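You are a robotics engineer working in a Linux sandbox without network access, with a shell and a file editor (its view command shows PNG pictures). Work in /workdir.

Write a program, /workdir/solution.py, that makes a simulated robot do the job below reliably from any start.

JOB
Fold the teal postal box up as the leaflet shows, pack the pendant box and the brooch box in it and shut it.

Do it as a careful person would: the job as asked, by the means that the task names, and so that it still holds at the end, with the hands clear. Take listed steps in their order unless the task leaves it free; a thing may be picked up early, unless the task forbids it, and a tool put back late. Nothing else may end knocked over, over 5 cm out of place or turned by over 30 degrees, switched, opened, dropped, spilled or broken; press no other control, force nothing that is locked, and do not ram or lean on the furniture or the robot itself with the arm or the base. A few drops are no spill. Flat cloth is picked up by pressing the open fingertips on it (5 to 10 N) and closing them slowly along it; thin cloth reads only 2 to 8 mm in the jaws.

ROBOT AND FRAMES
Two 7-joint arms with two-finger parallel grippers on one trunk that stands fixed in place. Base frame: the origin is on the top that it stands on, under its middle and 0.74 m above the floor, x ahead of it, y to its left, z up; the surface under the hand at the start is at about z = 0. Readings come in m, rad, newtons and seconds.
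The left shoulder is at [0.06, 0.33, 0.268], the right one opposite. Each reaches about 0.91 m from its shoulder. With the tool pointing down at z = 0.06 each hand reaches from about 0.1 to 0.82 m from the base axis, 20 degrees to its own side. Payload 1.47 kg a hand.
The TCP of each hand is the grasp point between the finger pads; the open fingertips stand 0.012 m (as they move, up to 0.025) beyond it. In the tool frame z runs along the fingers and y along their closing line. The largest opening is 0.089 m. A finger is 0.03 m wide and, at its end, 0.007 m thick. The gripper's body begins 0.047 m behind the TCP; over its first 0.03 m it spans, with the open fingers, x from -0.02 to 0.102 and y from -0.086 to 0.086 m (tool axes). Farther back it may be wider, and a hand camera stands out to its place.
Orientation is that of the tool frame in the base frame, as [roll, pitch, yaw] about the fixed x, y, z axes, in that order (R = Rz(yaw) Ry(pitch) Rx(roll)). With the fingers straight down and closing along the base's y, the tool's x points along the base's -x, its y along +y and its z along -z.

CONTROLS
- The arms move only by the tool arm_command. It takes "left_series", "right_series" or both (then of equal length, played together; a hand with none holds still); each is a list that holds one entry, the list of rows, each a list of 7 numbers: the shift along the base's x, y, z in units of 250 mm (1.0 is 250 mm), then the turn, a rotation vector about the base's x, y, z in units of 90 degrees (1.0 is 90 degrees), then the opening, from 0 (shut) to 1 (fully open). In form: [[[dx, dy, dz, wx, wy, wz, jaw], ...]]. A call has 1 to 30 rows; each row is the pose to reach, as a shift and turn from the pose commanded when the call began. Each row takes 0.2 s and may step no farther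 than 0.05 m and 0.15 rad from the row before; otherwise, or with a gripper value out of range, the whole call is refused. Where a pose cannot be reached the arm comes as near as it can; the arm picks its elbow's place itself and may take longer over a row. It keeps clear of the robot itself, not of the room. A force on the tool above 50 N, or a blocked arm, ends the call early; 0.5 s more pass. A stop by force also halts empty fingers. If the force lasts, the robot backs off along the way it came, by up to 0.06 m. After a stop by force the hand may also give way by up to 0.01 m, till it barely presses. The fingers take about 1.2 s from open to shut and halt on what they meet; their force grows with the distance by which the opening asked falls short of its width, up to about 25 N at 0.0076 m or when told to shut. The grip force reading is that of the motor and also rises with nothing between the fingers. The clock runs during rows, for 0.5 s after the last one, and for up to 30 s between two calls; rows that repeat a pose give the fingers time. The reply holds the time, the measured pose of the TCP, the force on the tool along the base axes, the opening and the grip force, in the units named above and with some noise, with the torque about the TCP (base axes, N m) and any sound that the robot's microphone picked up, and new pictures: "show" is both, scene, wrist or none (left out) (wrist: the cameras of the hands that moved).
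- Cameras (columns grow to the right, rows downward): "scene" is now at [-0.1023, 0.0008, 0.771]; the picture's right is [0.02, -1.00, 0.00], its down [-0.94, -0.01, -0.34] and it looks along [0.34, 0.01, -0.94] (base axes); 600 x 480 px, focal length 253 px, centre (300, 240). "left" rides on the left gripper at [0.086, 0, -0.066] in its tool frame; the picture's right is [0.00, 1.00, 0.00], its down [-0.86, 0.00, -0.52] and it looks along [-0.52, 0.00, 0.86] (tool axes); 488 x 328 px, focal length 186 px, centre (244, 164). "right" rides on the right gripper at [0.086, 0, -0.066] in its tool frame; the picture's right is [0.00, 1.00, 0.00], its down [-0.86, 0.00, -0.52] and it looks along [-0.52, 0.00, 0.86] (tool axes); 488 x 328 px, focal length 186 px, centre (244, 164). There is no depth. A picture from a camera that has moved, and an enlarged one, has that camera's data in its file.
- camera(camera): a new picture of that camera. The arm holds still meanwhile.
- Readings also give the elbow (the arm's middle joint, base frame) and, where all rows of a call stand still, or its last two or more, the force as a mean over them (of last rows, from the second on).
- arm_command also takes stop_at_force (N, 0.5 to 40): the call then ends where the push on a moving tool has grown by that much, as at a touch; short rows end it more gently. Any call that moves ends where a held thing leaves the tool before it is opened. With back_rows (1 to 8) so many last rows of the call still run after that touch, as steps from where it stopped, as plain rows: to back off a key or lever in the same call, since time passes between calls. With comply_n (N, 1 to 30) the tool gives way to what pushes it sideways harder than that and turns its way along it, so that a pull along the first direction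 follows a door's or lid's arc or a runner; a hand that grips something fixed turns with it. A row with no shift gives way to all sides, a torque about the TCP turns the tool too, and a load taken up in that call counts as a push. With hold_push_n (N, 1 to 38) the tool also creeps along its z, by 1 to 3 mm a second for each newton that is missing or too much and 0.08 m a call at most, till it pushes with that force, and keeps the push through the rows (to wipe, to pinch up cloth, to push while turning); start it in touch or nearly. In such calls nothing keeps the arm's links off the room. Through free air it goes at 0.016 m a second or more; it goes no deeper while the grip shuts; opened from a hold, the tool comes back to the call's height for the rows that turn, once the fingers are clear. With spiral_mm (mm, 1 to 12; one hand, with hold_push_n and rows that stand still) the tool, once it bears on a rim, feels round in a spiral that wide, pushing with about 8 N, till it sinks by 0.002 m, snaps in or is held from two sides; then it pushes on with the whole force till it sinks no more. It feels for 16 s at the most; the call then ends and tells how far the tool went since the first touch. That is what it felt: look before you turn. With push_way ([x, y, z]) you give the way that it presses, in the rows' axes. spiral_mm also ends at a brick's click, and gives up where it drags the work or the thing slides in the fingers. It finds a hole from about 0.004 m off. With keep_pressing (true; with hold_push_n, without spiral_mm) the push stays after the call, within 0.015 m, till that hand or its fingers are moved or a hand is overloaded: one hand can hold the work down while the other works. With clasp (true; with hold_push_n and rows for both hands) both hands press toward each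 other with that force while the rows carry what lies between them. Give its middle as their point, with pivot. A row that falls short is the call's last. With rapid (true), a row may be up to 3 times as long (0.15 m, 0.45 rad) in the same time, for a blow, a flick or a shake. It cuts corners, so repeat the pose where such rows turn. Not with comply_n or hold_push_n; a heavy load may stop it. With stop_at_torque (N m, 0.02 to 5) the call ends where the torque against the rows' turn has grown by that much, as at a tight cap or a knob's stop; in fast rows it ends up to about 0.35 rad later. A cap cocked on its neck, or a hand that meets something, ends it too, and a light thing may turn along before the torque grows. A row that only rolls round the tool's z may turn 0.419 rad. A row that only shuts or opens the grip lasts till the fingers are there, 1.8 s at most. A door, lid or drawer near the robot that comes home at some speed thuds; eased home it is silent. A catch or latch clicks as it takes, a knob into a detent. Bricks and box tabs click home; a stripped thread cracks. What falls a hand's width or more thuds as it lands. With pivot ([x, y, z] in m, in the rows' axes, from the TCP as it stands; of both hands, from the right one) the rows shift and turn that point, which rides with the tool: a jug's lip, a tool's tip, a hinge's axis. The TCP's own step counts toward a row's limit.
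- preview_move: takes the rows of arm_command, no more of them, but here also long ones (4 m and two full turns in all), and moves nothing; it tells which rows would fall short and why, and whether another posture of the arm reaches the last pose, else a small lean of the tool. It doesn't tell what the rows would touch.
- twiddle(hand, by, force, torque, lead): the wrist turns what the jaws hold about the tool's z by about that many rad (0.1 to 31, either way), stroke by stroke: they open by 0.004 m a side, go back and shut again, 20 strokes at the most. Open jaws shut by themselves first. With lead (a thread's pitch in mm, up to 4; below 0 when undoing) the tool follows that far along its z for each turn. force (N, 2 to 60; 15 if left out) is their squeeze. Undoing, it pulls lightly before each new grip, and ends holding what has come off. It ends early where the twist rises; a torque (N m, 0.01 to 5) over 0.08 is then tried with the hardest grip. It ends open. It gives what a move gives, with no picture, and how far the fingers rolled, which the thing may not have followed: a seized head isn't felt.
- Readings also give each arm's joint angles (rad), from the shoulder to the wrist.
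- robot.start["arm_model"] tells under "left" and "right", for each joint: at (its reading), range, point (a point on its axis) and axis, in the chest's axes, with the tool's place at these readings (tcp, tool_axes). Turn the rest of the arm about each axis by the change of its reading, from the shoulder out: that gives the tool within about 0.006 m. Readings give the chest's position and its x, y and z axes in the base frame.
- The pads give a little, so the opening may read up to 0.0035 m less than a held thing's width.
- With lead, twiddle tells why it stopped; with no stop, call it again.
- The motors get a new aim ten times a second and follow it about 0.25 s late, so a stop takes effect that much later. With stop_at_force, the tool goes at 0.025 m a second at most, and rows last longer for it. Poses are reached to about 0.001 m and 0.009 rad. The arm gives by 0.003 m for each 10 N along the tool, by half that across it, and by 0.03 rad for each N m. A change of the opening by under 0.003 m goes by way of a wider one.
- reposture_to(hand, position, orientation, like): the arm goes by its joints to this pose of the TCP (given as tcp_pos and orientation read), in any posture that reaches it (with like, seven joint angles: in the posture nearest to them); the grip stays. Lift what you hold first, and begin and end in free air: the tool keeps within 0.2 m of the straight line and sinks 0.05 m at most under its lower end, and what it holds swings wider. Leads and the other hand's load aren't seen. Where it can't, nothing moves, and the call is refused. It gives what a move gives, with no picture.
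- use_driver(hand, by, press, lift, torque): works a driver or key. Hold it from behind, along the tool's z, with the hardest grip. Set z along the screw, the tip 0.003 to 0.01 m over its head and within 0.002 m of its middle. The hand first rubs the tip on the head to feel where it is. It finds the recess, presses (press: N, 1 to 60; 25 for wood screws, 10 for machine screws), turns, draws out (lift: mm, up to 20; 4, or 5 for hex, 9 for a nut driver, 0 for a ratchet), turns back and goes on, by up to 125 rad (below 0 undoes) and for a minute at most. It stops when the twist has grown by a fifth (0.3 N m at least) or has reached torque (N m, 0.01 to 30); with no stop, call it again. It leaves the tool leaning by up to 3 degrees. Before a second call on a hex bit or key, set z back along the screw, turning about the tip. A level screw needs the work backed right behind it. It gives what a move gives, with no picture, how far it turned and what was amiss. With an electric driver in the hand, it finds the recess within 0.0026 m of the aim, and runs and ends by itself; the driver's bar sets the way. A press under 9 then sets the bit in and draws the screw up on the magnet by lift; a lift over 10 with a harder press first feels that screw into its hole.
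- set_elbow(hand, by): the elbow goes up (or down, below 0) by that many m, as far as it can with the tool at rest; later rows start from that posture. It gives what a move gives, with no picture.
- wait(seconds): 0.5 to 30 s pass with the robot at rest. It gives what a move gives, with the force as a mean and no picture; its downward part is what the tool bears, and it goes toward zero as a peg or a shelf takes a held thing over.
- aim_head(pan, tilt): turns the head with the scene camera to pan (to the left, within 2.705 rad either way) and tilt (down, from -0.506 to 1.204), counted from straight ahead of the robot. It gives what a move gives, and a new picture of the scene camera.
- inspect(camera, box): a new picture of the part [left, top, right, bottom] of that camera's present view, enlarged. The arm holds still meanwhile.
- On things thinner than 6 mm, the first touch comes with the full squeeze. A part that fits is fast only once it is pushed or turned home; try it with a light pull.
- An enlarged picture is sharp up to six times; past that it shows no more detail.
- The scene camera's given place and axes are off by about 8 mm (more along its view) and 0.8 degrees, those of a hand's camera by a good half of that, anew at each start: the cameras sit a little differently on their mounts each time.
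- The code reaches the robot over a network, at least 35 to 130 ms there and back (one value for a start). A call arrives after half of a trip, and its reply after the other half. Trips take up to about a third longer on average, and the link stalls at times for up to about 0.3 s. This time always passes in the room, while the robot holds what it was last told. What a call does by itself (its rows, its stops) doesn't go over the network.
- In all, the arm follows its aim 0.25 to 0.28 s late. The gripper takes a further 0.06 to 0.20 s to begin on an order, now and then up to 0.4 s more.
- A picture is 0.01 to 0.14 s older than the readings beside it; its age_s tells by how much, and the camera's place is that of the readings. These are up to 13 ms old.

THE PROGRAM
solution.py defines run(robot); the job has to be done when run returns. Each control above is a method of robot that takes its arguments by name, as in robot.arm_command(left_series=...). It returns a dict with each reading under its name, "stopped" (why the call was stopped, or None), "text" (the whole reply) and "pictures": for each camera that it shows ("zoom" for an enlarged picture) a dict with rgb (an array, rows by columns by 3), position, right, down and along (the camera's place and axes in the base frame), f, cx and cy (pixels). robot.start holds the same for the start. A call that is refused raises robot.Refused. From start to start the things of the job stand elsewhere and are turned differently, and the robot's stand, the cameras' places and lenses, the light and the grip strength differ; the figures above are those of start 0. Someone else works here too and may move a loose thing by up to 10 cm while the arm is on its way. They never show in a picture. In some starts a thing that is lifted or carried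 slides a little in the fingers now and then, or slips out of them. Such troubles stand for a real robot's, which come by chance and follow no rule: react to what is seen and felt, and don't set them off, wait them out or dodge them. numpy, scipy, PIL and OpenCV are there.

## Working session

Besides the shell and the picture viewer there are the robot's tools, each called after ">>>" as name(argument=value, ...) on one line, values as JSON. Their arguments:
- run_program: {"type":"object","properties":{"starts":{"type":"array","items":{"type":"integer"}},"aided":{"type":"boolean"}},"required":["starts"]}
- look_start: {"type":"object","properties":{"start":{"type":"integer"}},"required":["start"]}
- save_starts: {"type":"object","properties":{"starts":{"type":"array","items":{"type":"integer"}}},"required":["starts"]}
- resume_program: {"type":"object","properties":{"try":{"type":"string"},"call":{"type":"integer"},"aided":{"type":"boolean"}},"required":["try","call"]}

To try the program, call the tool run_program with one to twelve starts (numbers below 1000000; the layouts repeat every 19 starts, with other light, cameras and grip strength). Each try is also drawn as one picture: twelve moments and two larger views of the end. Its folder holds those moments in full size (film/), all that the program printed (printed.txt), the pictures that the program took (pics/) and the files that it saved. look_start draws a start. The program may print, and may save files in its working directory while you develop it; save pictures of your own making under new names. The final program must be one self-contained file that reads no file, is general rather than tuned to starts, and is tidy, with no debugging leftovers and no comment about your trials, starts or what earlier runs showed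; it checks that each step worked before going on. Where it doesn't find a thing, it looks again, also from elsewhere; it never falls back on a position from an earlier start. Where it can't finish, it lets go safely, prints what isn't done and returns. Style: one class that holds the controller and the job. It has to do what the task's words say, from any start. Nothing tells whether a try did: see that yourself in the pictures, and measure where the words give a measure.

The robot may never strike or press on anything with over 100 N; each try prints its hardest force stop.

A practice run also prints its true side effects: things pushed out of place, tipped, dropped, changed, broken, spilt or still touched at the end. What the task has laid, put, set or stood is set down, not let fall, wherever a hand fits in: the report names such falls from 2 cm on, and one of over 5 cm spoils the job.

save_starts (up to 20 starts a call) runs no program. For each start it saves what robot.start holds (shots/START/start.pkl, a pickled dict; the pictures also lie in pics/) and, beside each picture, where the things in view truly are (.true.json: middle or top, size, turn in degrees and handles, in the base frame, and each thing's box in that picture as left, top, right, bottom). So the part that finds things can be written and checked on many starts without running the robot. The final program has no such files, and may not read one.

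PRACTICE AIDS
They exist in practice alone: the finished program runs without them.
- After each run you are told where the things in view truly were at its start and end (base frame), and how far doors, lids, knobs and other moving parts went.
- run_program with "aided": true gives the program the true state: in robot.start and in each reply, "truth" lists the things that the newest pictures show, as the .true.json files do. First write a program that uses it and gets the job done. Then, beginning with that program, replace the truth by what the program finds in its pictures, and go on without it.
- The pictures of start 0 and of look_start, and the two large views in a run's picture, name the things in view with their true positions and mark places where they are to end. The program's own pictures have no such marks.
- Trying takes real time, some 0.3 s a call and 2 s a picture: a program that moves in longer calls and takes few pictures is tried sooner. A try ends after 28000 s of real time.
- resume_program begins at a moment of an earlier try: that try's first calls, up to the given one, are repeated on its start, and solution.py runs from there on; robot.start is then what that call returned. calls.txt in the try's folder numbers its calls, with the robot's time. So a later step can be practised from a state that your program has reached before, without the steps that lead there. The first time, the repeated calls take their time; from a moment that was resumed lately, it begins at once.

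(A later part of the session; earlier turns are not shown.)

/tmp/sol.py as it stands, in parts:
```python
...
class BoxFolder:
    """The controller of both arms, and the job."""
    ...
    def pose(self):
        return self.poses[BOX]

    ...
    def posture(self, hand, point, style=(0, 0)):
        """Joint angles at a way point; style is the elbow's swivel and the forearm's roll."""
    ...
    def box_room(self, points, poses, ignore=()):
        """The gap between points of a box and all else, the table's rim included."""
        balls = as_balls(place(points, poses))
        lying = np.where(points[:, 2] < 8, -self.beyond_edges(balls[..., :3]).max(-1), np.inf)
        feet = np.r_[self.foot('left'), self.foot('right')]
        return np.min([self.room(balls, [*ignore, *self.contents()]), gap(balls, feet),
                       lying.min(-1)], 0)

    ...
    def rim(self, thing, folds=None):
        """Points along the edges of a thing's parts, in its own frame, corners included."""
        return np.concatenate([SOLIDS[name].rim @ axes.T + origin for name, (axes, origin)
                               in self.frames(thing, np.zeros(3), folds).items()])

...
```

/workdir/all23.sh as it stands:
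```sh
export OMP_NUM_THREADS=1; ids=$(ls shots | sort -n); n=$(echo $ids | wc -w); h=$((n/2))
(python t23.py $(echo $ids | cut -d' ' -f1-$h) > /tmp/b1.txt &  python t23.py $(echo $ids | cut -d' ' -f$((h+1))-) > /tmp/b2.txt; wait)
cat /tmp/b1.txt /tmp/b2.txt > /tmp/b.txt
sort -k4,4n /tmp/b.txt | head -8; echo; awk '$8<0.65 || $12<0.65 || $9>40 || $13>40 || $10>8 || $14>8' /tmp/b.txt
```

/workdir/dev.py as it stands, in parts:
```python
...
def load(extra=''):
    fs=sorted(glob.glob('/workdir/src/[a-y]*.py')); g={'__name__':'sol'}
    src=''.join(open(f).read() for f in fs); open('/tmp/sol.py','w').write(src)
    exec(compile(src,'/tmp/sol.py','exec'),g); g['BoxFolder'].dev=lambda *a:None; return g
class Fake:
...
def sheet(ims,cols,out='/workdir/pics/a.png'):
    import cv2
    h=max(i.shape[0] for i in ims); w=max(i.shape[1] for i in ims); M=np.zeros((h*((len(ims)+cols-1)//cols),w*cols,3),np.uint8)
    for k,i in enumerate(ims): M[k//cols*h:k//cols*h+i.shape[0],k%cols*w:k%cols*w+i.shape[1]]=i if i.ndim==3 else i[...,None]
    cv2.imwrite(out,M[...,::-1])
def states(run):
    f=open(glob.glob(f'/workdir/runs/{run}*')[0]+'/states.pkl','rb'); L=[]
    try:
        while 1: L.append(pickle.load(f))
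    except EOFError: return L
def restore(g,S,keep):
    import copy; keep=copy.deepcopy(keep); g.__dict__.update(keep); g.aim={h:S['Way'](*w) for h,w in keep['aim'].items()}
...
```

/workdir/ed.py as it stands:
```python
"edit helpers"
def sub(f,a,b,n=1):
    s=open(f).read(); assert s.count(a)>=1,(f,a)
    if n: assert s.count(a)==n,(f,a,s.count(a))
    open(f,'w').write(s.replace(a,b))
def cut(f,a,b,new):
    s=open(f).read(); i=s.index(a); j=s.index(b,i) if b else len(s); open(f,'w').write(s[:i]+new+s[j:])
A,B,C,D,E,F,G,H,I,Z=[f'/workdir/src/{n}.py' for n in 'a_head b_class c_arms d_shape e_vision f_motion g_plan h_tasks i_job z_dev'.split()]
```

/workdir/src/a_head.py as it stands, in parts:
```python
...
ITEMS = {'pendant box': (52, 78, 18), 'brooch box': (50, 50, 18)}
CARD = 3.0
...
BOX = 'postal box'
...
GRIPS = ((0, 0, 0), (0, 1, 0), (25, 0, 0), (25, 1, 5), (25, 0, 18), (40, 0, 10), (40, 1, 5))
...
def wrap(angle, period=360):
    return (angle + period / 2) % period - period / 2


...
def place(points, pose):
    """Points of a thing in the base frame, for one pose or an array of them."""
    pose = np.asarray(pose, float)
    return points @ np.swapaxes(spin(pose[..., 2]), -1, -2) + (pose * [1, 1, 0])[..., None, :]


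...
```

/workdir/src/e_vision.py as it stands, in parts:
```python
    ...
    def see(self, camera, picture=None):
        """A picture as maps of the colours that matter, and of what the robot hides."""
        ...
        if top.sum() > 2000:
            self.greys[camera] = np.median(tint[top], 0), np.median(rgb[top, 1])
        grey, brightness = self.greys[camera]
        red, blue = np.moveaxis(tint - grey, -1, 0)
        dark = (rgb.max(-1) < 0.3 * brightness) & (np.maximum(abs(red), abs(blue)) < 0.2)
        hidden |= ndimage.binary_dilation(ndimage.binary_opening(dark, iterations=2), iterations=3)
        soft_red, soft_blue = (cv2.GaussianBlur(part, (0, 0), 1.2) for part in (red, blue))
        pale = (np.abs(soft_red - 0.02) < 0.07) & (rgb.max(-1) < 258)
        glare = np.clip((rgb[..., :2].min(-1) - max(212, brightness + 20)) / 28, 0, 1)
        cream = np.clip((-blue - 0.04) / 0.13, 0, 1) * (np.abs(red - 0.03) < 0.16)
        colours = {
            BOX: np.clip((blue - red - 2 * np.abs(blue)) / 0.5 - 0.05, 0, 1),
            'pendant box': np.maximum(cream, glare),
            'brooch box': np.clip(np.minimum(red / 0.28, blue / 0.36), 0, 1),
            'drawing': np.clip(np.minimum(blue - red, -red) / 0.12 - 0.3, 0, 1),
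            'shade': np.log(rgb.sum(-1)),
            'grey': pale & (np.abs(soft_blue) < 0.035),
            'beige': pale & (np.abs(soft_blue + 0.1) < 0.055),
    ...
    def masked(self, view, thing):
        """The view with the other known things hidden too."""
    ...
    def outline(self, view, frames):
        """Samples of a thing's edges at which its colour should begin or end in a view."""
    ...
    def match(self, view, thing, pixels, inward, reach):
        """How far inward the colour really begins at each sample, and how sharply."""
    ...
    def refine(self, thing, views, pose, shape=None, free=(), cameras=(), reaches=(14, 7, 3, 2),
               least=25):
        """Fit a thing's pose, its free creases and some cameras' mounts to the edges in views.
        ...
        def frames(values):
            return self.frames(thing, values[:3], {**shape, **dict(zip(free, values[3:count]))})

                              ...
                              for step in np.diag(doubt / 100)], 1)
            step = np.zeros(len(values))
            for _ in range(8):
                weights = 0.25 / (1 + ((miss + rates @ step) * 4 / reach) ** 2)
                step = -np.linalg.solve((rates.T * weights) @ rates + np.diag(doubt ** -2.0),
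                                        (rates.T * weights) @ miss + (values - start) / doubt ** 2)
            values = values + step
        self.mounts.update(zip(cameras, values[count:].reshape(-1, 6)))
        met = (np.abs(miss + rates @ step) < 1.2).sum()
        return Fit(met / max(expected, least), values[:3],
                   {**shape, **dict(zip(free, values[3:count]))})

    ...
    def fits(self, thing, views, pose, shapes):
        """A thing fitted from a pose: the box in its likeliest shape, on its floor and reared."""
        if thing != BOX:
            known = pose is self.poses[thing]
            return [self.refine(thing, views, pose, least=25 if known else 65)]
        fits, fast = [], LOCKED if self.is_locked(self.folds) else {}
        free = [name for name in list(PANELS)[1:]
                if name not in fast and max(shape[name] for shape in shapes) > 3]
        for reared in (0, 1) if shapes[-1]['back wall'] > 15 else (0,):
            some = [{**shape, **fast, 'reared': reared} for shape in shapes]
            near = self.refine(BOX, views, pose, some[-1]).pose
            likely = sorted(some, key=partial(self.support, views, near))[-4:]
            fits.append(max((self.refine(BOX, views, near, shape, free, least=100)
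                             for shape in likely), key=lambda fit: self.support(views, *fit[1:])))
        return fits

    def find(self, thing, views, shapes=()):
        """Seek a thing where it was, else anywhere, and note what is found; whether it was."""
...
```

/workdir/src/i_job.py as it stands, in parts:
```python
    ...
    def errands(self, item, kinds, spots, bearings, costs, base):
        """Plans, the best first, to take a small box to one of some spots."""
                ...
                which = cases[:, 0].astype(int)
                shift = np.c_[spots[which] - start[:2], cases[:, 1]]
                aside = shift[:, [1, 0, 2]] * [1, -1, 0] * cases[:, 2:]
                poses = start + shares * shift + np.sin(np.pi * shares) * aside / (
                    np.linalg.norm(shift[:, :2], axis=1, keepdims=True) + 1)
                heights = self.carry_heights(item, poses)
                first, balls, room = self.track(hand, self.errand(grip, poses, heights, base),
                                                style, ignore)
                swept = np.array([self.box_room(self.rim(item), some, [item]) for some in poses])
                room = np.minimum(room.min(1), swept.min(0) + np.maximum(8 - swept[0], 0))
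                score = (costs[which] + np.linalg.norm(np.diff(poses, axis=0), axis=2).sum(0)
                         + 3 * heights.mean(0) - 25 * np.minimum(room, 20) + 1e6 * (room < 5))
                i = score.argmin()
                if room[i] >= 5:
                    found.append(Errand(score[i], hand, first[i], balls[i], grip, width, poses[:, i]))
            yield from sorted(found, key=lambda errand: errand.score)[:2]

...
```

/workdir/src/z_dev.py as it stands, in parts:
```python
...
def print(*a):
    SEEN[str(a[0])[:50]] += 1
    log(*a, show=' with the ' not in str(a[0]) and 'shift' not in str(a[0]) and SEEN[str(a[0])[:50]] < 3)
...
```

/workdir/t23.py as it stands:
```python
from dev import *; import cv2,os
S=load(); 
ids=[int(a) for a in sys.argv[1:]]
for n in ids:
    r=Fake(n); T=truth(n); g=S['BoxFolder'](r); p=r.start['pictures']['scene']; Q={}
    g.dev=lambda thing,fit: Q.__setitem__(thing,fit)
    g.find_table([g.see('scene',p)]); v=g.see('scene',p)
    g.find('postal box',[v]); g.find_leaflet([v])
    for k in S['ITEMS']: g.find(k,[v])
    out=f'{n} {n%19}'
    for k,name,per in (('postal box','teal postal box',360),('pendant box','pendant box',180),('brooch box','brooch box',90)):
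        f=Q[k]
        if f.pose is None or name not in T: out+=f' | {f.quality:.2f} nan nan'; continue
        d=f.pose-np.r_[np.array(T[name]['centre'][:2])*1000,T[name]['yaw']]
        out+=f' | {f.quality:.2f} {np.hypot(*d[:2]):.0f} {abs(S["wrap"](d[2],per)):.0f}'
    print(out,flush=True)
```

```bash
cd /workdir && cat pv.py; export OMP_NUM_THREADS=1; python pv.py 082_start36 607 659 683 743; cat > t25.py <<'EOF'
from dev import *
S=load(); globals().update({k:v for k,v in S.items() if not k.startswith('__')})
run,count,item=sys.argv[1],int(sys.argv[2]),sys.argv[3]+' box'
g=BoxFolder(Fake(int(run.split('start')[1])%19))
keep=[k for k,*_ in states(run) if k['count']<=count][-1]; restore(g,S,keep)
print(g.poses)
u=-30 if item[0]=='p' else 44
for e in g.errands(item,GRIPS[:1],place(np.array([(u, 0, 0)]), g.pose)[:, :2],g.pose[2] + np.array([0, 180]), np.zeros(1), CARD):
    print(e.hand,round(e.score),e.posture.round(2).tolist(),e.poses[-1])
EOF
python t25.py 082_start36 626 pendant; python t25.py 082_start36 666 pendant; python t25.py 082_start36 760 pendant; python t15.py 082_start36 626 pendant | head -4
```

```text
"pv.py RUN counts... : pictures taken by these calls"
from dev import *; import cv2
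d=glob.glob(f'/workdir/runs/{sys.argv[1]}*')[0]; L=open(d+'/calls.txt').read().split('\n')
P=sorted(glob.glob(d+'/pics/*.png'),key=lambda p:int(p.split('/')[-1].split('_')[0]))[3:]
M=dict(zip([int(l.split()[0]) for l in L if 'camera' in l or 'aim_head' in l],P))
ims=[cv2.imread(M[int(a)])[...,::-1] for a in sys.argv[2:]]
sheet([i[70:398,56:544] if i.shape[0]>400 else i for i in ims],3)
{'postal box': array([291. , 185.7, 166.4]), 'pendant box': array([250.6, 549.5,  -0. ]), 'brooch box': array([301. , 451.6,   0.6])}
{'postal box': array([291.3, 185.6, 166.4]), 'pendant box': array([202.2, 550.7,   0.1]), 'brooch box': array([301. , 451.6,   0.6])}
{'postal box': array([291.5, 185.5, 166.1]), 'pendant box': array([252.3, 552.6,  -0.3]), 'brooch box': array([ 248.4,  195.7, -104.4])}
left 18 [-0.86, -0.43, 0.0, 2.81, -0.0, 0.76, 0.71] [ 320.6  178.2 -103.9]
left 110 [-0.86, -0.43, 0.0, 2.81, -0.0, 0.76, -2.43] [320.6 178.2  76.1]
left 198 [-1.51, -0.54, 0.7, 2.79, 0.46, 0.84, 0.35] [320.6 178.2  76.1]
left 198 [-1.51, -0.54, 0.7, 2.79, 0.46, 0.84, -2.79] [320.6 178.2  76.1]
left -15 [-0.2, -0.54, -0.7, 2.79, -0.46, 0.84, -2.08] [ 320.6  178.2 -103.9]
left -15 [-0.2, -0.54, -0.7, 2.79, -0.46, 0.84, 1.06] [ 320.6  178.2 -103.9]
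{'postal box': array([291. , 185.7, 166.4]), 'pendant box': array([250.6, 549.5,  -0. ]), 'brooch box': array([301. , 451.6,   0.6])}
(0, 0, 0) (0, 0) [('l', [32.0, 32.0], [-0.86, -0.45, 0.0, 2.82, -0.0, 0.77, 0.71]), ('l', [84.0, 55.0], [-0.86, -0.45, 0.0, 2.82, -0.0, 0.77, -2.43])]
(0, 0, 0) (0.7, 0) [('l', [32.0, 22.0], [-1.51, -0.56, 0.7, 2.8, 0.47, 0.85, 0.35]), ('l', [41.0, 22.0], [-1.51, -0.56, 0.7, 2.8, 0.47, 0.85, -2.79])]
(0, 0, 0) (-0.7, 0) [('l', [32.0, 22.0], [-0.2, -0.56, -0.7, 2.8, -0.47, 0.85, 1.08]), ('l', [84.0, 22.0], [-0.2, -0.56, -0.7, 2.8, -0.47, 0.85, -2.07])]
```

View /workdir/pics/a.png

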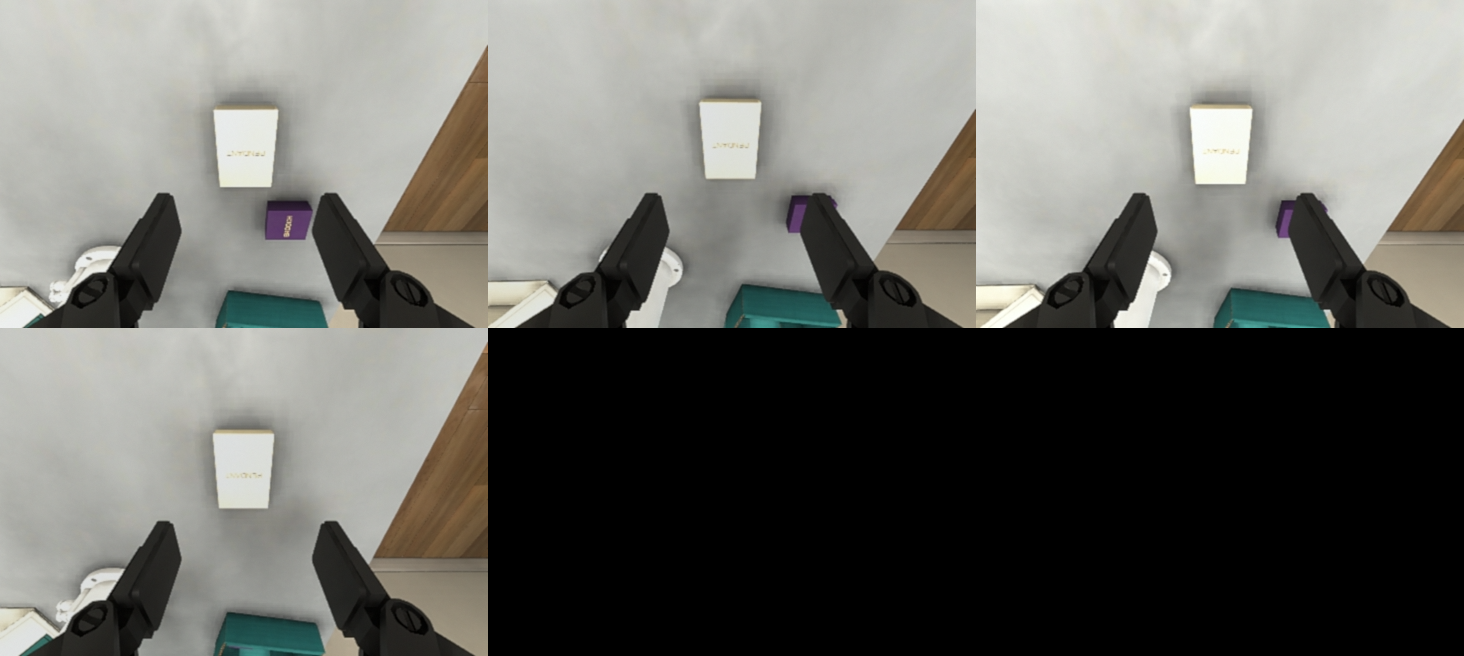

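```bash
cd /workdir && cat t9.py | head -30; cat > t26.py <<'EOF'
"t26 RUN count thing: redo a find, draw samples"
from dev import *; import cv2
S=load(); globals().update({k:v for k,v in S.items() if not k.startswith('__')})
def pictures(run):
    d=glob.glob(f'/workdir/runs/{run}*')[0]; L=open(d+'/calls.txt').read().split('\n')
    P=sorted(glob.glob(d+'/pics/*.png'),key=lambda p:int(p.split('/')[-1].split('_')[0]))[3:]
    return dict(zip([int(l.split()[0]) for l in L if 'camera' in l or 'aim_head' in l],P))
def pic(path):
    j=json.load(open(path[:-4]+'.json')); j['rgb']=cv2.imread(path)[...,::-1].copy(); return j
if __name__=='__main__':
  ims=[]
  for run,count in zip(sys.argv[1::2],map(int,sys.argv[2::2])):
    g=BoxFolder(Fake(int(run.split('start')[1])%19)); M=pictures(run)
    keep,thing,cams,shapes=[s for s in states(run) if s[0]['count']==count][0]; restore(g,S,keep)
    p=pic(M[count]); v=g.masked(g.see(cams[-1],p),thing); fit=g.fits(thing,[v],g.poses[thing],[g.folds])[0]; print(fit[:2],g.greys[cams[-1]])
    names,pts,px,inw=g.outline(v,g.frames(thing,fit.pose)); sh,rise=g.match(v,thing,px,inw,2)
    c=px.mean(0).astype(int); K=4; x0,y0=np.maximum(c-60,0)
    for im in (p['rgb'],np.dstack([(v.colours[thing]*255).astype('u1')]*3)):
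        im=cv2.resize(im[y0:y0+120,x0:x0+120],None,fx=K,fy=K,interpolation=0)
        for q,s,r in zip(px,sh,rise): cv2.circle(im,tuple(((q-[x0,y0]+.5)*K).astype(int)),2,(255,0,0) if r<.15 else (0,0,255) if abs(s)>1.2 else (0,200,0),-1)
        ims.append(im)
  sheet(ims,4)
EOF
export OMP_NUM_THREADS=1; python t26.py 082_start36 607 082_start36 659; grep -h -E "\] (pendant|brooch)" runs/082*/log.txt runs/075*/log.txt | awk '{print $2,substr($3,1,4)}' | sort | uniq -c | tr '\n' ';'
```

```text
from vr import *
def feat(g,vs,pose,shape):
    fr=g.frames(BOX,pose,shape); met=unmet=area=0
    for v in vs:
        _,_,px,inw=g.outline(v,fr); m=np.clip(g.match(v,BOX,px,inw,1.5)[1]/.4,0,1); met+=m.sum(); unmet+=(1-m).sum()
        a=np.any([g.covered(v,S['SOLIDS'][n].edges[:,:3]@ax.T+o,0) for n,(ax,o) in fr.items()],0)
        area+=(v.colours[BOX][a&~v.hidden]-.5).sum()
    return met,unmet,area
for run in sys.argv[1:]:
  out=[]
  for g,keep,thing,shapes,views in cases(run):
    if thing!=BOX or len(shapes)<2 or run=='067_start9' and keep['count']>420: continue
    V=views(); vs=[g.masked(v,BOX) for v,_ in V]; T={k:t['now'] for k,t in keep['truth'].items() if k in SH}
    re=float(bool(keep['truth'].get(BOX,{}).get('tilt')))
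    some=[{**s,'reared':re} for s in shapes]
    near=g.refine(BOX,vs,g.pose,some[-1]).pose
    free=[n for n in list(S['PANELS'])[1:] if max(e[n] for e in some)>3]; rows=[]
    for s in some:
        f=g.refine(BOX,vs,near,s,free,least=100)
        rows.append((s,feat(g,vs,near,s),f.shape,f.quality,feat(g,vs,*f[1:])))
    out.append((run,keep['count'],T,rows))
  pickle.dump(out,open(f'/tmp/fit_{run}.pkl','wb'))
(np.float64(0.5), array([251.6, 546.6,   0.4])) (array([-0., -0.], dtype=float32), np.float32(196.7544))
(np.float64(0.5), array([202.3, 551. ,   0.2])) (array([-0., -0.], dtype=float32), np.float32(191.16962))
      4 brooch q0.0;      1 brooch q0.4;      3 brooch q0.5;      3 brooch q0.6;     54 brooch q0.7;     12 brooch q0.8;     56 brooch q0.9;     41 brooch q1.0;      1 pendant q0.0;      1 pendant q0.1;      1 pendant q0.2;     18 pendant q0.5;     11 pendant q0.6;     36 pendant q0.7;     26 pendant q0.8;     45 pendant q0.9;     44 pendant q1.0;
```

View /workdir/pics/a.png

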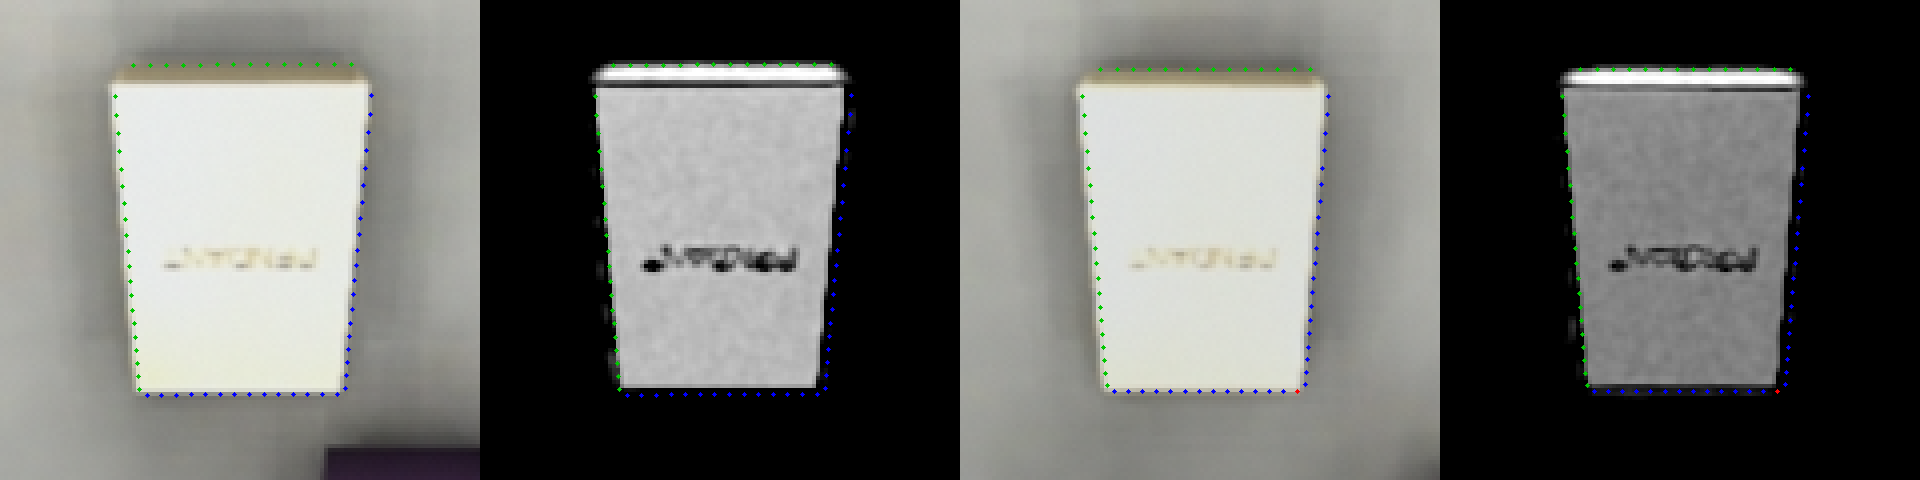

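```bash
cd /workdir && cat > t27.py <<'EOF'
"regression of small-box finds"
from t26 import *
out=[]
for d in sorted(glob.glob('runs/082*')+glob.glob('runs/075*'))[int(sys.argv[1])::2]:
    run=d[5:]; g=BoxFolder(Fake(int(run.split('start')[1])%19)); M=pictures(run); K=sorted(M)
    for keep,thing,cams,shapes in states(run):
        if thing==BOX or keep['count']<5 or thing not in keep['truth']: continue
        restore(g,S,keep); i=K.index(keep['count']); Q=[]; g.dev=lambda t,f:Q.append(f)
        g.find(thing,[g.see(c,pic(M[k])) for c,k in zip(cams,K[i-len(cams)+1:i+1])]); f=Q[0]; t=keep['truth'][thing]
        e=(np.nan,np.nan) if f.pose is None else (np.hypot(*(f.pose[:2]-np.array(t['centre'][:2])*1000)),abs(wrap(f.pose[2]-t['yaw'],90)))
        print(run,keep['count'],thing[0],cams[0][0],'%.2f %.1f %.1f'%(f.quality,*e),flush=True)
EOF
cat > all27.sh <<'EOF'
export OMP_NUM_THREADS=1; (python t27.py 0 > /tmp/c0.txt & python t27.py 1 > /tmp/c1.txt; wait); cat /tmp/c0.txt /tmp/c1.txt > /tmp/c.txt
python - <<'EOT'
import numpy as np
R=[l.split() for l in open('/tmp/c.txt')]
for it in 'pb':
  for scene in (0,1):
    D=np.array([[float(x) for x in r[4:]] for r in R if r[2]==it and (r[3]=='s')==scene])
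    print(it,'scene' if scene else 'hand',len(D),'q',np.percentile(D[:,0],(0,5,20,50)).round(2),'err',np.nanpercentile(D[:,1],(50,90,100)).round(1),'yaw',np.nanpercentile(D[:,2],(50,90,100)).round(1))
EOT
awk '$5<0.58 || $6>6' /tmp/c.txt | tr '\n' ';'
EOF
sh all27.sh; python - <<'EOF'
from ed import *
sub(E,"""            known = pose is self.poses[thing]
            return [self.refine(thing, views, pose, least=25 if known else 65)]
""","""            close = min(np.linalg.norm(view.position - pose * [1, 1, 0]) for view in views) < 300
            return [self.refine(thing, views, pose, reaches=(14, 7, 4, 4 if close else 2),
                                least=25 if pose is self.poses[thing] else 65)]
""")
sub(E,"met = (np.abs(miss + rates @ step) < 1.2).sum()","met = (np.abs(miss + rates @ step) < 0.6 * reaches[-1]).sum()")
sub(E,"""        glare = np.clip((rgb[..., :2].min(-1) - max(212, brightness + 20)) / 28, 0, 1)
""","""        white = max(200, brightness + 15, 0.88 * np.percentile(rgb[..., 1], 99.8))
        glare = np.clip((rgb[..., :2].min(-1) - white) / 24, 0, 1)
""")
sub(I,"self.box_room(self.rim(item), some, [item])","self.box_room(self.rim(item), some, ITEMS)")
sub(I,"+ 3 * heights.mean(0)","+ 8 * heights.mean(0)")
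EOF
echo; sh all27.sh
```

```text
p hand 105 q [0.16 0.5  0.62 0.79] err [ 1.5  2.9 12.9] yaw [0.4 1.  1.5]
p scene 58 q [0.62 0.73 0.85 0.98] err [ 2.6  6.2 10.3] yaw [0.6 1.8 3.5]
b hand 98 q [0.46 0.71 0.75 0.75] err [2.  3.8 6.6] yaw [0.2 0.6 1.1]
b scene 56 q [0.   0.56 0.92 0.98] err [1.8 4.7 7.4] yaw [0.5 1.3 1.8]
075_start19 289 p s 1.00 6.5 0.3;075_start25 36 p s 0.99 6.3 0.5;075_start25 137 p s 1.00 8.1 0.6;075_start25 725 b s 0.91 7.0 0.8;075_start25 725 p s 1.00 8.6 0.9;082_start20 641 p l 0.57 4.1 0.4;082_start29 59 b s 0.52 1.7 0.3;082_start29 641 b l 0.54 2.4 0.2;082_start31 56 p l 0.16 12.9 0.4;082_start31 630 p l 0.22 1.6 0.3;082_start35 303 p s 1.00 6.1 2.0;082_start37 54 p l 0.54 2.5 0.1;082_start37 55 b s 0.99 6.7 1.1;082_start37 196 p s 1.00 10.1 0.1;082_start37 482 p s 1.00 10.3 0.4;075_start24 601 b r 0.46 5.4 0.6;075_start24 609 b s 0.58 7.4 0.3;075_start28 57 b s 0.00 nan nan;075_start28 621 p l 0.57 6.6 0.2;082_start30 645 p l 0.56 2.9 1.5;082_start32 628 b r 0.87 6.6 0.6;082_start36 90 p l 0.53 1.9 0.1;082_start36 91 b s 0.00 nan nan;082_start36 607 p l 0.50 2.2 0.4;082_start36 619 p l 0.50 1.6 0.2;082_start36 642 p l 0.53 2.6 0.1;082_start36 659 p l 0.50 2.5 0.2;082_start36 671 p l 0.50 2.5 0.2;082_start36 683 p l 0.51 1.3 1.5;082_start36 694 p l 0.50 1.9 0.1;082_start36 743 p l 0.50 1.8 0.2;082_start36 755 p l 0.50 1.6 0.1;082_start40 707 p l 0.56 3.5 0.4;
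p hand 105 q [0.17 0.74 0.96 1.  ] err [ 1.4  2.8 13.1] yaw [0.3 0.9 1.2]
p scene 58 q [0.61 0.71 0.82 0.98] err [ 2.5  6.2 10.4] yaw [0.6 2.  3.4]
b hand 98 q [0.67 0.96 1.   1.  ] err [1.8 3.7 6.6] yaw [0.2 0.5 0.8]
b scene 56 q [0.   0.57 0.92 0.98] err [1.8 4.7 7.4] yaw [0.5 1.2 1.7]
075_start19 289 p s 1.00 6.5 0.3;075_start25 36 p s 0.99 6.3 0.5;075_start25 137 p s 1.00 8.1 0.6;075_start25 725 b s 0.88 6.8 1.1;075_start25 725 p s 1.00 8.6 0.8;082_start29 59 b s 0.52 1.8 0.3;082_start31 56 p l 0.17 13.1 0.6;082_start31 630 p l 0.22 1.5 0.5;082_start35 303 p s 1.00 6.1 2.0;082_start37 55 b s 0.99 6.7 1.1;082_start37 196 p s 1.00 10.1 0.1;082_start37 482 p s 1.00 10.4 0.4;075_start24 609 b s 0.59 7.4 0.3;075_start28 57 b s 0.00 nan nan;082_start32 628 b r 0.92 6.6 0.6;082_start36 90 p l 0.76 6.3 0.3;082_start36 91 b s 0.00 nan nan;
```

```bash
cd /workdir && export OMP_NUM_THREADS=1; python t26.py 082_start31 56 082_start31 630; grep -A3 -E "\[(56|630)\]" runs/082_start31/log.txt | cut -c1-100
```

```text
(np.float64(0.17391304347826086), array([285.9, 450.6,  -0.6])) (array([ 0., -0.], dtype=float32), np.float32(166.37286))
(np.float64(0.22058823529411764), array([297.6, 450.7,  -0.5])) (array([ 0., -0.], dtype=float32), np.float32(158.89856))
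   [56] pendant q0.16 286,451,-0 err -12.9 0.5 -0.4
   [62] pendant q0.63 298,450,0 err -0.8 -0.1 0.1
   [63] brooch  q1.00 242,183,30 err -0.6 -0.3 0.5
   [68] brooch  q0.75 244,182,29 err 0.5 -1.3 0.2
--
   [630] pendant q0.22 298,451,-0 err -1.5 0.7 -0.3
   [637] pendant q0.62 299,450,0 err 0.2 -0.3 0.4
   [641] pendant q0.79 297,449,1 err -2.3 -1.3 0.5
   [650] postal  q0.71 303,-33,8 err -1.5 0.8 -0.3 fl=59(51)
```

View /workdir/pics/a.png

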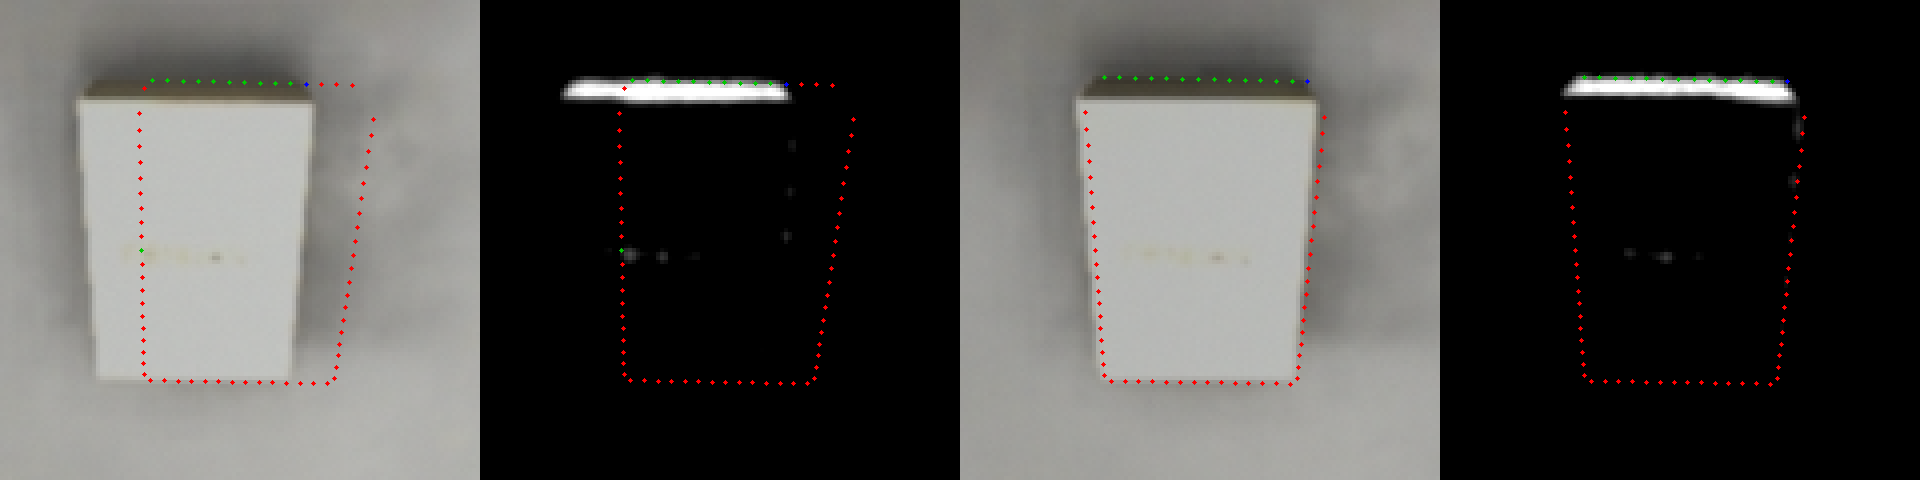

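```bash
cd /workdir && python - <<'EOF'
from ed import *
sub(E,"""        white = max(200, brightness + 15, 0.88 * np.percentile(rgb[..., 1], 99.8))
        glare = np.clip((rgb[..., :2].min(-1) - white) / 24, 0, 1)
""","""        peak = np.percentile(rgb[..., 1], 99.8)  # overexposed, cream comes out as plain white
        glare = np.clip((rgb[..., 1] - max(0.89 * peak, brightness + 12)) / (0.1 * peak), 0, 1)
""")
EOF
sh all27.sh; echo; sh all23.sh
```

```text
p hand 105 q [0.63 0.77 0.99 1.  ] err [1.4 2.7 6.3] yaw [0.3 0.9 1.5]
p scene 58 q [0.5  0.66 0.83 0.98] err [ 2.7  6.2 10.4] yaw [0.6 2.  3.4]
b hand 98 q [0.67 0.96 1.   1.  ] err [1.8 3.7 6.6] yaw [0.2 0.5 0.8]
b scene 56 q [0.   0.57 0.92 0.98] err [1.8 4.7 7.4] yaw [0.5 1.2 1.7]
075_start19 289 p s 1.00 6.5 0.3;075_start25 36 p s 0.99 6.3 0.5;075_start25 137 p s 1.00 8.1 0.6;075_start25 725 b s 0.88 6.8 1.1;075_start25 725 p s 1.00 8.6 0.8;082_start29 59 b s 0.52 1.8 0.3;082_start35 303 p s 1.00 6.1 2.0;082_start37 55 b s 0.99 6.7 1.1;082_start37 196 p s 1.00 10.1 0.1;082_start37 482 p s 1.00 10.4 0.4;075_start24 609 b s 0.59 7.4 0.3;075_start28 57 b s 0.00 nan nan;082_start32 628 b r 0.92 6.6 0.6;082_start36 90 p l 0.76 6.3 0.4;082_start36 91 b s 0.00 nan nan;082_start36 614 p s 0.52 2.6 1.0;082_start36 626 p s 0.50 2.7 0.4;
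131 17 | 0.45 11 2 | 1.00 6 1 | 0.66 22 3
28 9 | 0.53 21 0 | 0.00 nan nan | 1.00 20 1
105 10 | 0.57 11 1 | 0.97 7 1 | 0.82 15 1
120 6 | 0.66 10 1 | 1.00 22 2 | 0.82 12 1
24 5 | 0.66 16 1 | 0.85 17 2 | 0.82 6 1
125 11 | 0.67 6 0 | 0.99 12 1 | 0.80 7 0
30 11 | 0.71 10 1 | 1.00 11 2 | 0.82 5 2
118 4 | 0.73 7 1 | 1.00 10 1 | 1.00 6 0

9 9 | 0.87 4 0 | 0.37 273 65 | 1.00 2 1
17 17 | 0.84 4 1 | 0.89 6 1 | 0.60 5 1
23 4 | 0.95 5 0 | 1.00 7 1 | 0.00 nan nan
28 9 | 0.53 21 0 | 0.00 nan nan | 1.00 20 1
33 14 | 0.92 10 1 | 1.00 16 1 | 0.63 9 8
36 17 | 0.81 20 1 | 0.99 20 1 | 0.57 21 0
101 6 | 0.88 12 1 | 0.62 17 3 | 0.80 13 1
104 9 | 0.74 15 0 | 0.30 276 71 | 1.00 14 1
109 14 | 0.94 6 0 | 1.00 9 1 | 0.60 1 1
112 17 | 0.91 15 0 | 1.00 13 0 | 0.31 43 1
123 9 | 0.87 4 0 | 0.31 293 85 | 1.00 8 0
128 14 | 0.92 12 0 | 1.00 13 2 | 0.00 nan nan
142 9 | 0.90 13 0 | 0.35 218 64 | 1.00 11 0
150 17 | 0.85 8 1 | 1.00 5 1 | 0.55 16 0
161 9 | 0.84 5 0 | 0.32 236 71 | 1.00 9 0
```

```bash
cd /workdir && python - <<'EOF'
from ed import *
sub(E,"""        glare = np.clip((rgb[..., 1] - max(0.89 * peak, brightness + 12)) / (0.1 * peak), 0, 1)
""","""        white = max(min(0.89 * peak, 210), brightness + 12)
        glare = np.clip((rgb[..., 1] - white) / (0.1 * peak), 0, 1)
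""")
EOF
for r in runs/082_*; do echo "== $r"; sed -n '/shut the lid/,$p' $r/log.txt | cut -c1-150 | grep -v "^The\|^shut"| sed 's/the force on the tool changed by as much//'; done; sh all27.sh | head -4
```

```text
== runs/082_start20
   [681] postal  q0.74 297,66,178 err 0.0 -0.4 -0.0
   [692] postal  q0.74 297,65,178 err 0.3 1.2 -0.1
   STOP 697 stopped in row 9 (right hand): the force on the tool changed by as muc [-3.5, 2.1, 20.5] [1.1, 2.7, 1.4]
      peek fl=86 lid=94 bw=87
   [713] postal  q0.87 299,64,178 err 0.5 -0.1 -0.2 bw=87 lid=93 fl=59(86)
== runs/082_start22
   [698] postal  q0.76 265,230,172 err 0.4 0.8 -0.2
   [709] postal  q0.80 265,230,172 err 0.6 0.5 -0.3
      peek fl=85 lid=94 bw=87
   [726] postal  q0.88 266,228,172 err 0.4 1.2 -0.0 bw=89(87) lid=91(94) fl=58(85)
== runs/082_start29
   [688] postal  q0.67 256,-170,28 err 0.4 0.4 -0.2
   [699] postal  q0.65 256,-170,28 err 0.3 1.1 -0.1
   STOP 704 stopped in row 4 (left hand): the held thing left the tool; the comman [1.8, -1.8, 1.5] [-1.1, -2.7, 20.6]
      peek fl=85 lid=94 bw=87
   [718] postal  q0.77 256,-169,28 err -0.4 0.3 0.8 bw=88 lid=91(94) fl=59(85)
== runs/082_start30
   [776] postal  q0.60 284,-82,274 err -1.0 -0.1 0.5
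   [788] postal  q0.64 285,-81,275 err -1.6 0.8 0.6 lw=101(94)
      peek fl=86 lid=94 lw=93 bw=87
   [805] postal  q0.80 286,-82,274 err -2.4 -0.3 0.1 bw=88 lid=92(94) fl=89(86)
== runs/082_start31
   [695] postal  q0.71 304,-33,8 err -0.4 0.7 -0.1
   [706] postal  q0.67 304,-32,8 err -0.8 1.5 -0.3
   STOP 711 stopped in row 10 (left hand): the force on the tool changed by as muc [-0.1, -1.5, 1.0] [-2.8, -3.3, 21.8]
      peek fl=87 lid=93 bw=89
   [727] postal  q0.89 306,-30,8 err -0.5 1.3 0.0 bw=89(88) lid=91(94) fl=59(85)
== runs/082_start32
   [658] postal  q0.71 269,14,178 err 0.5 -1.1 0.7
   [669] postal  q0.74 269,13,178 err 1.1 0.2 0.8
   STOP 674 stopped in row 8 (right hand): the force on the tool changed by as muc [-2.4, 4.0, 22.3] [-0.4, 2.8, 2.0]
      peek fl=84 lid=95 bw=87
   [690] postal  q0.86 271,11,177 err -0.1 -0.3 0.3 bw=87 lid=94 fl=61(84)
== runs/082_start35
   [642] postal  q0.75 259,-238,17 err 0.6 1.4 0.0
   [653] postal  q0.75 259,-239,17 err 0.3 1.1 -0.0
      peek fl=85 lid=94 lw=95 bw=87
   [670] postal  q0.87 259,-237,17 err -1.0 0.9 0.0 bw=89 lid=90(94) fl=60(85)
== runs/082_start36
   [789] postal  q0.68 292,186,166 err -0.8 0.1 0.2
   [801] postal  q0.70 292,185,166 err -0.9 0.3 0.3
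      peek fl=85 lid=94 bw=87
   [818] postal  q0.88 291,183,167 err 0.1 0.1 -0.2 bw=88 lid=92(94) fl=56(85) rw=107?
== runs/082_start37
   [619] postal  q0.74 321,109,180 err -0.3 -0.1 -0.3 fl=51(48) lbe=84(87)
   [630] postal  q0.69 321,108,180 err -0.1 0.5 -0.2
   STOP 634 stopped in row 18 (right hand): the held thing left the tool; the comm [-2.2, 2.6, 21.5] [-0.1, 0.9, 1.5]
      peek fl=85 lw=93 lid=95 bw=87
   [649] postal  q0.87 322,107,180 err 0.5 0.2 0.1 bw=87 lid=93 fl=57(85) lbe=90? lw=100(93)
== runs/082_start40
   [765] postal  q0.68 274,217,168 err 0.3 1.4 0.3 fl=52 rw=103(96)
   [777] postal  q0.61 274,217,168 err 1.1 1.5 0.5
      peek fl=85 lid=94 rw=94 bw=87
   [794] postal  q0.81 273,216,169 err 2.5 0.9 -0.5 bw=89(87) lid=91(94) fl=88(85)
== runs/082_start43
   [683] postal  q0.68 239,-35,-115 err -0.5 -0.5 0.2 rbe=85(88)
   [694] postal  q0.66 240,-36,-115 err -0.6 0.9 0.1
   STOP 699 stopped in row 8 (right hand): the force on the tool changed by as muc [-3.0, 3.5, 19.5] [-1.5, -0.4, 1.1]
      peek fl=88 lid=93 bw=90
   [715] postal  q0.88 241,-38,-115 err -0.7 0.2 0.1 bw=89 lid=92(94) fl=88(86) rbe=91?
== runs/082_start44
   [700] postal  q0.66 429,313,-67 err 0.4 0.9 0.2
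   [712] postal  q0.70 430,313,-67 err 0.5 0.7 -0.1
   STOP 717 stopped in row 8 (left hand):  [-1.9, -1.5, 0.9] [-2.4, -5.4, 20.2]
      peek fl=86 lid=94 bw=87
   [733] postal  q0.84 431,316,-67 err 1.0 1.1 -0.2 bw=89 lid=93 fl=58(86)
p hand 105 q [0.63 0.78 1.   1.  ] err [1.3 2.7 6.2] yaw [0.3 0.9 1.2]
p scene 58 q [0.68 0.79 0.86 0.98] err [ 2.6  6.2 10.3] yaw [0.6 2.  3.4]
b hand 98 q [0.67 0.96 1.   1.  ] err [1.8 3.7 6.6] yaw [0.2 0.5 0.8]
b scene 56 q [0.   0.57 0.92 0.98] err [1.8 4.7 7.4] yaw [0.5 1.2 1.7]
```

```bash
cd /workdir && grep -E "pendant|setback" runs/075_start26/log.txt | cut -c1-120 | head -14; cat exp_guard2.py | head -50; export OMP_NUM_THREADS=1; python t15.py 075_start26 400 pendant | cut -c1-220 | head -24
```

```text
   [1] pendant q0.99 194,-242,100 err 26.5 -0.8 0.1
   [37] pendant q0.99 168,-243,100 err 0.9 -1.7 -0.3
   [43] pendant q0.79 166,-243,99 err -1.2 -1.8 -0.9
   [49] pendant q0.62 72,-270,-74 err -2.7 -0.0 0.6
  setback: the fingers closed to 0 mm, not to 52 mm
   [50] pendant q0.91 75,-271,-75 err 0.2 -0.9 0.2
  setback: no hand can take the pendant box where it is to go
   [51] pendant q0.87 76,-271,-75 err 1.0 -0.9 0.1
  setback: no hand can take the pendant box where it is to go
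   [52] pendant q0.93 75,-271,-74 err 0.4 -0.9 0.7
  setback: no hand can take the pendant box where it is to go
pack the pendant box with the left hand
  setback: no hand can take the pendant box where it is to go
pack the pendant box with the left hand


def run(robot):
    import pickle
    g = BoxFolder(robot); g.dev = lambda *a: None
    rng = np.random.default_rng(1); data = []; shown = 0
    g.rest()
    for k in range(150):
        h = 'right'; own = k % 3 == 2
        base = g.arms[h if own else 'left']['points'][0] * [1, 1, 0]
        bearing = rng.uniform(-10, 110) if own else rng.uniform(-100, -20)
        d = np.r_[ray(bearing), 0]
        cam = rng.uniform(0, 360); lean = rng.choice([0, 0, 25, 42]); toward = cam if cos(cam - bearing) > 0 else cam + 180
        ax = tool(cam, toward, lean)
        far = np.arange(290, 50, -8.)
        P = Way(base + far[:, None] * d + 10 * UP, np.repeat(ax[None], len(far), 0), 76)
        P0 = Way(P.tip[:1] + 60 * UP, P.axes[:1], 76)
        q, ok = g.posture(h, P0)
        if not ok[0] or g.joint_room(h, q)[0] < 0.2 or g.airspace(h, q, g.balls_now('left'))[0] < 10: continue
        try:
            if not g.travel((h, q[0])): continue
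            g.set_jaws(h, 76)
        except Setback as e: print(e); continue
        start = g.aim[h]
        rows = [[*((t - start.tip) / 250), 0, 0, 0, 76 / 89] for t in P.tip]
        r = robot.preview_move(**{h + '_series': [rows]})
        if shown < 2: print(r['text'][:900]); shown += 1
        data.append((own, g.joints(h), g.joints('left'), tuple(P), r['text']))
    pickle.dump(data, open('guard.pkl', 'wb'))
{'postal box': array([215.9,  42.6,  67.4]), 'pendant box': array([  75.4, -270.9,  -74.3]), 'brooch box': array([250.5, 499.5,  44.2])}
(0, 0, 0) (0, 0) [('l', [-69.0, -inf]), ('l', [-69.0, -inf]), ('r', [-81.0, -inf]), ('r', [-81.0, -inf])]
(0, 0, 0) (0.7, 0) [('l', [-69.0, -inf]), ('l', [-69.0, -inf])]
(0, 0, 0) (-0.7, 0) [('l', [-69.0, -inf]), ('l', [-69.0, -inf])]
(0, 1, 0) (0, 0) [('l', [-59.0, -inf]), ('l', [-59.0, -inf]), ('r', [-91.0, -inf]), ('r', [-91.0, -inf])]
(0, 1, 0) (0.7, 0) [('l', [-59.0, -inf]), ('l', [-59.0, -inf])]
(0, 1, 0) (-0.7, 0) [('l', [-59.0, -inf]), ('l', [-59.0, -inf])]
(25, 0, 0) (0, 0) [('l', [-70.0, -inf]), ('l', [-85.0, -inf]), ('l', [-85.0, -inf]), ('l', [-70.0, -inf]), ('r', [-42.0, -inf]), ('r', [-77.0, -inf]), ('r', [-77.0, -inf]), ('r', [-47.0, -inf])]
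(25, 0, 0) (0.7, 0) [('l', [-70.0, -inf]), ('l', [-85.0, -inf]), ('l', [-85.0, -inf]), ('l', [-70.0, -inf]), ('r', [-44.0, -inf]), ('r', [-77.0, -inf]), ('r', [-77.0, -inf]), ('r', [-48.0, -inf])]
(25, 0, 0) (-0.7, 0) [('l', [-70.0, -inf]), ('l', [-85.0, -inf]), ('l', [-85.0, -inf]), ('l', [-70.0, -inf]), ('r', [-120.0, -inf]), ('r', [-77.0, -inf]), ('r', [-77.0, -inf]), ('r', [-120.0, -inf])]
(25, 1, 5) (0, 0) [('l', [-111.0, -inf]), ('l', [-55.0, -inf]), ('l', [-42.0, -inf]), ('l', [-111.0, -inf]), ('r', [-76.0, -inf]), ('r', [-60.0, -inf]), ('r', [-60.0, -inf]), ('r', [-74.0, -inf])]
(25, 1, 5) (0.7, 0) [('l', [-126.0, -inf]), ('l', [-55.0, -inf]), ('l', [-42.0, -inf]), ('l', [-126.0, -inf]), ('r', [-76.0, -inf]), ('r', [-64.0, -inf]), ('r', [-64.0, -inf]), ('r', [-76.0, -inf])]
(25, 1, 5) (-0.7, 0) [('l', [-134.0, -inf]), ('l', [-55.0, -inf]), ('l', [-42.0, -inf]), ('l', [-134.0, -inf]), ('r', [-77.0, -inf]), ('r', [-45.0, -inf]), ('r', [-16.0, -inf]), ('r', [-77.0, -inf])]
(25, 0, 18) (0, 0) [('l', [-53.0, -inf]), ('l', [-86.0, -inf]), ('l', [-86.0, -inf]), ('l', [-53.0, -inf]), ('r', [-26.0, -inf]), ('r', [-71.0, -inf]), ('r', [-71.0, -inf]), ('r', [-39.0, -inf])]
(25, 0, 18) (0.7, 0) [('l', [-53.0, -inf]), ('l', [-86.0, -inf]), ('l', [-86.0, -inf]), ('l', [-53.0, -inf]), ('r', [-36.0, -inf]), ('r', [-71.0, -inf]), ('r', [-71.0, -inf]), ('r', [-46.0, -inf])]
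(25, 0, 18) (-0.7, 0) [('l', [-53.0, -inf]), ('l', [-86.0, -inf]), ('l', [-86.0, -inf]), ('l', [-53.0, -inf]), ('r', [-117.0, -inf]), ('r', [-71.0, -inf]), ('r', [-71.0, -inf]), ('r', [-117.0, -inf])]
(40, 0, 10) (0, 0) [('l', [-61.0, -inf]), ('l', [-83.0, -inf]), ('l', [-83.0, -inf]), ('l', [-61.0, -inf]), ('r', [-33.0, -inf]), ('r', [-63.0, -inf]), ('r', [-63.0, -inf]), ('r', [-33.0, -inf])]
(40, 0, 10) (0.7, 0) [('l', [-61.0, -inf]), ('l', [-84.0, -inf]), ('l', [-84.0, -inf]), ('l', [-61.0, -inf]), ('r', [-33.0, -inf]), ('r', [-63.0, -inf]), ('r', [-63.0, -inf]), ('r', [-58.0, -inf])]
(40, 0, 10) (-0.7, 0) [('l', [-61.0, -inf]), ('l', [-84.0, -inf]), ('l', [-84.0, -inf]), ('l', [-61.0, -inf]), ('r', [-69.0, -inf]), ('r', [-63.0, -inf]), ('r', [-63.0, -inf]), ('r', [-69.0, -inf])]
(40, 1, 5) (0, 0) [('l', [-46.0, -inf]), ('l', [-43.0, -inf]), ('r', [-86.0, -inf]), ('r', [-36.0, -inf]), ('r', [-16.0, -inf]), ('r', [-86.0, -inf])]
(40, 1, 5) (0.7, 0) [('l', [-46.0, -inf]), ('l', [-43.0, -inf]), ('r', [-86.0, -inf]), ('r', [-36.0, -inf]), ('r', [-16.0, -inf]), ('r', [-86.0, -inf])]
(40, 1, 5) (-0.7, 0) [('l', [-46.0, -inf]), ('l', [-43.0, -inf]), ('r', [-86.0, -inf]), ('r', [-36.0, -inf]), ('r', [-16.0, -inf]), ('r', [-86.0, -inf])]
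[[300.0, -300.0], [300.0, -250.0], [300.0, -200.0], [300.0, 250.0], [300.0, 300.0]]
```

```bash
cd /workdir && export OMP_NUM_THREADS=1; python pv.py 075_start26 43 49 50; python - <<'EOF'
from dev import *
S=load()
for n in (7,26,0,6):
    g=S['BoxFolder'](Fake(n)); print(n,g.arms['left']['points'][0],g.arms['right']['points'][0])
EOF
awk '$1>=43 && $1<=50' runs/075_start26/trace.txt | cut -c1-100
```

```text
7 [ 60.1 330.  267.9] [  60.1 -330.   267.9]
26 [ 60.  330.  268.1] [  60.  -330.   268.1]
0 [ 60.  329.9 268. ] [  60.  -330.1  268. ]
6 [ 59.9 330.1 268.1] [  59.9 -329.9  268.1]
44 l [-197.3   67.2   30.2] w76 [-0.8  0.9  0. ] [ 0.1  0.5 -0.5] 1.37 0.60 0.02 1.75 -0.01 0.80 1.5
45 l [-196.    68.2    3.8] w76 [-1.  -0.3  0. ] [0.1 0.3 0.4] 1.37 0.65 0.02 1.75 -0.02 0.74 1.56
46 l [-196.8   68.2    4.5] w0 [0.  0.7 1.3] [ 0.6 -0.2  0.5] 1.37 0.64 0.02 1.75 -0.02 0.75 1.56
47 l [-194.7   68.8  100.6] w25 [-0.1 -0.8 -0.1] [ 0.3 -0.   0. ] 1.36 0.47 0.03 1.71 -0.01 0.96 1.5
48 l [-195.4   68.9  100. ] w89 [-0.7  1.2  0.4] [ 0.2 -1.4  0.2] 1.36 0.49 0.03 1.72 -0.02 0.93 1.5
```

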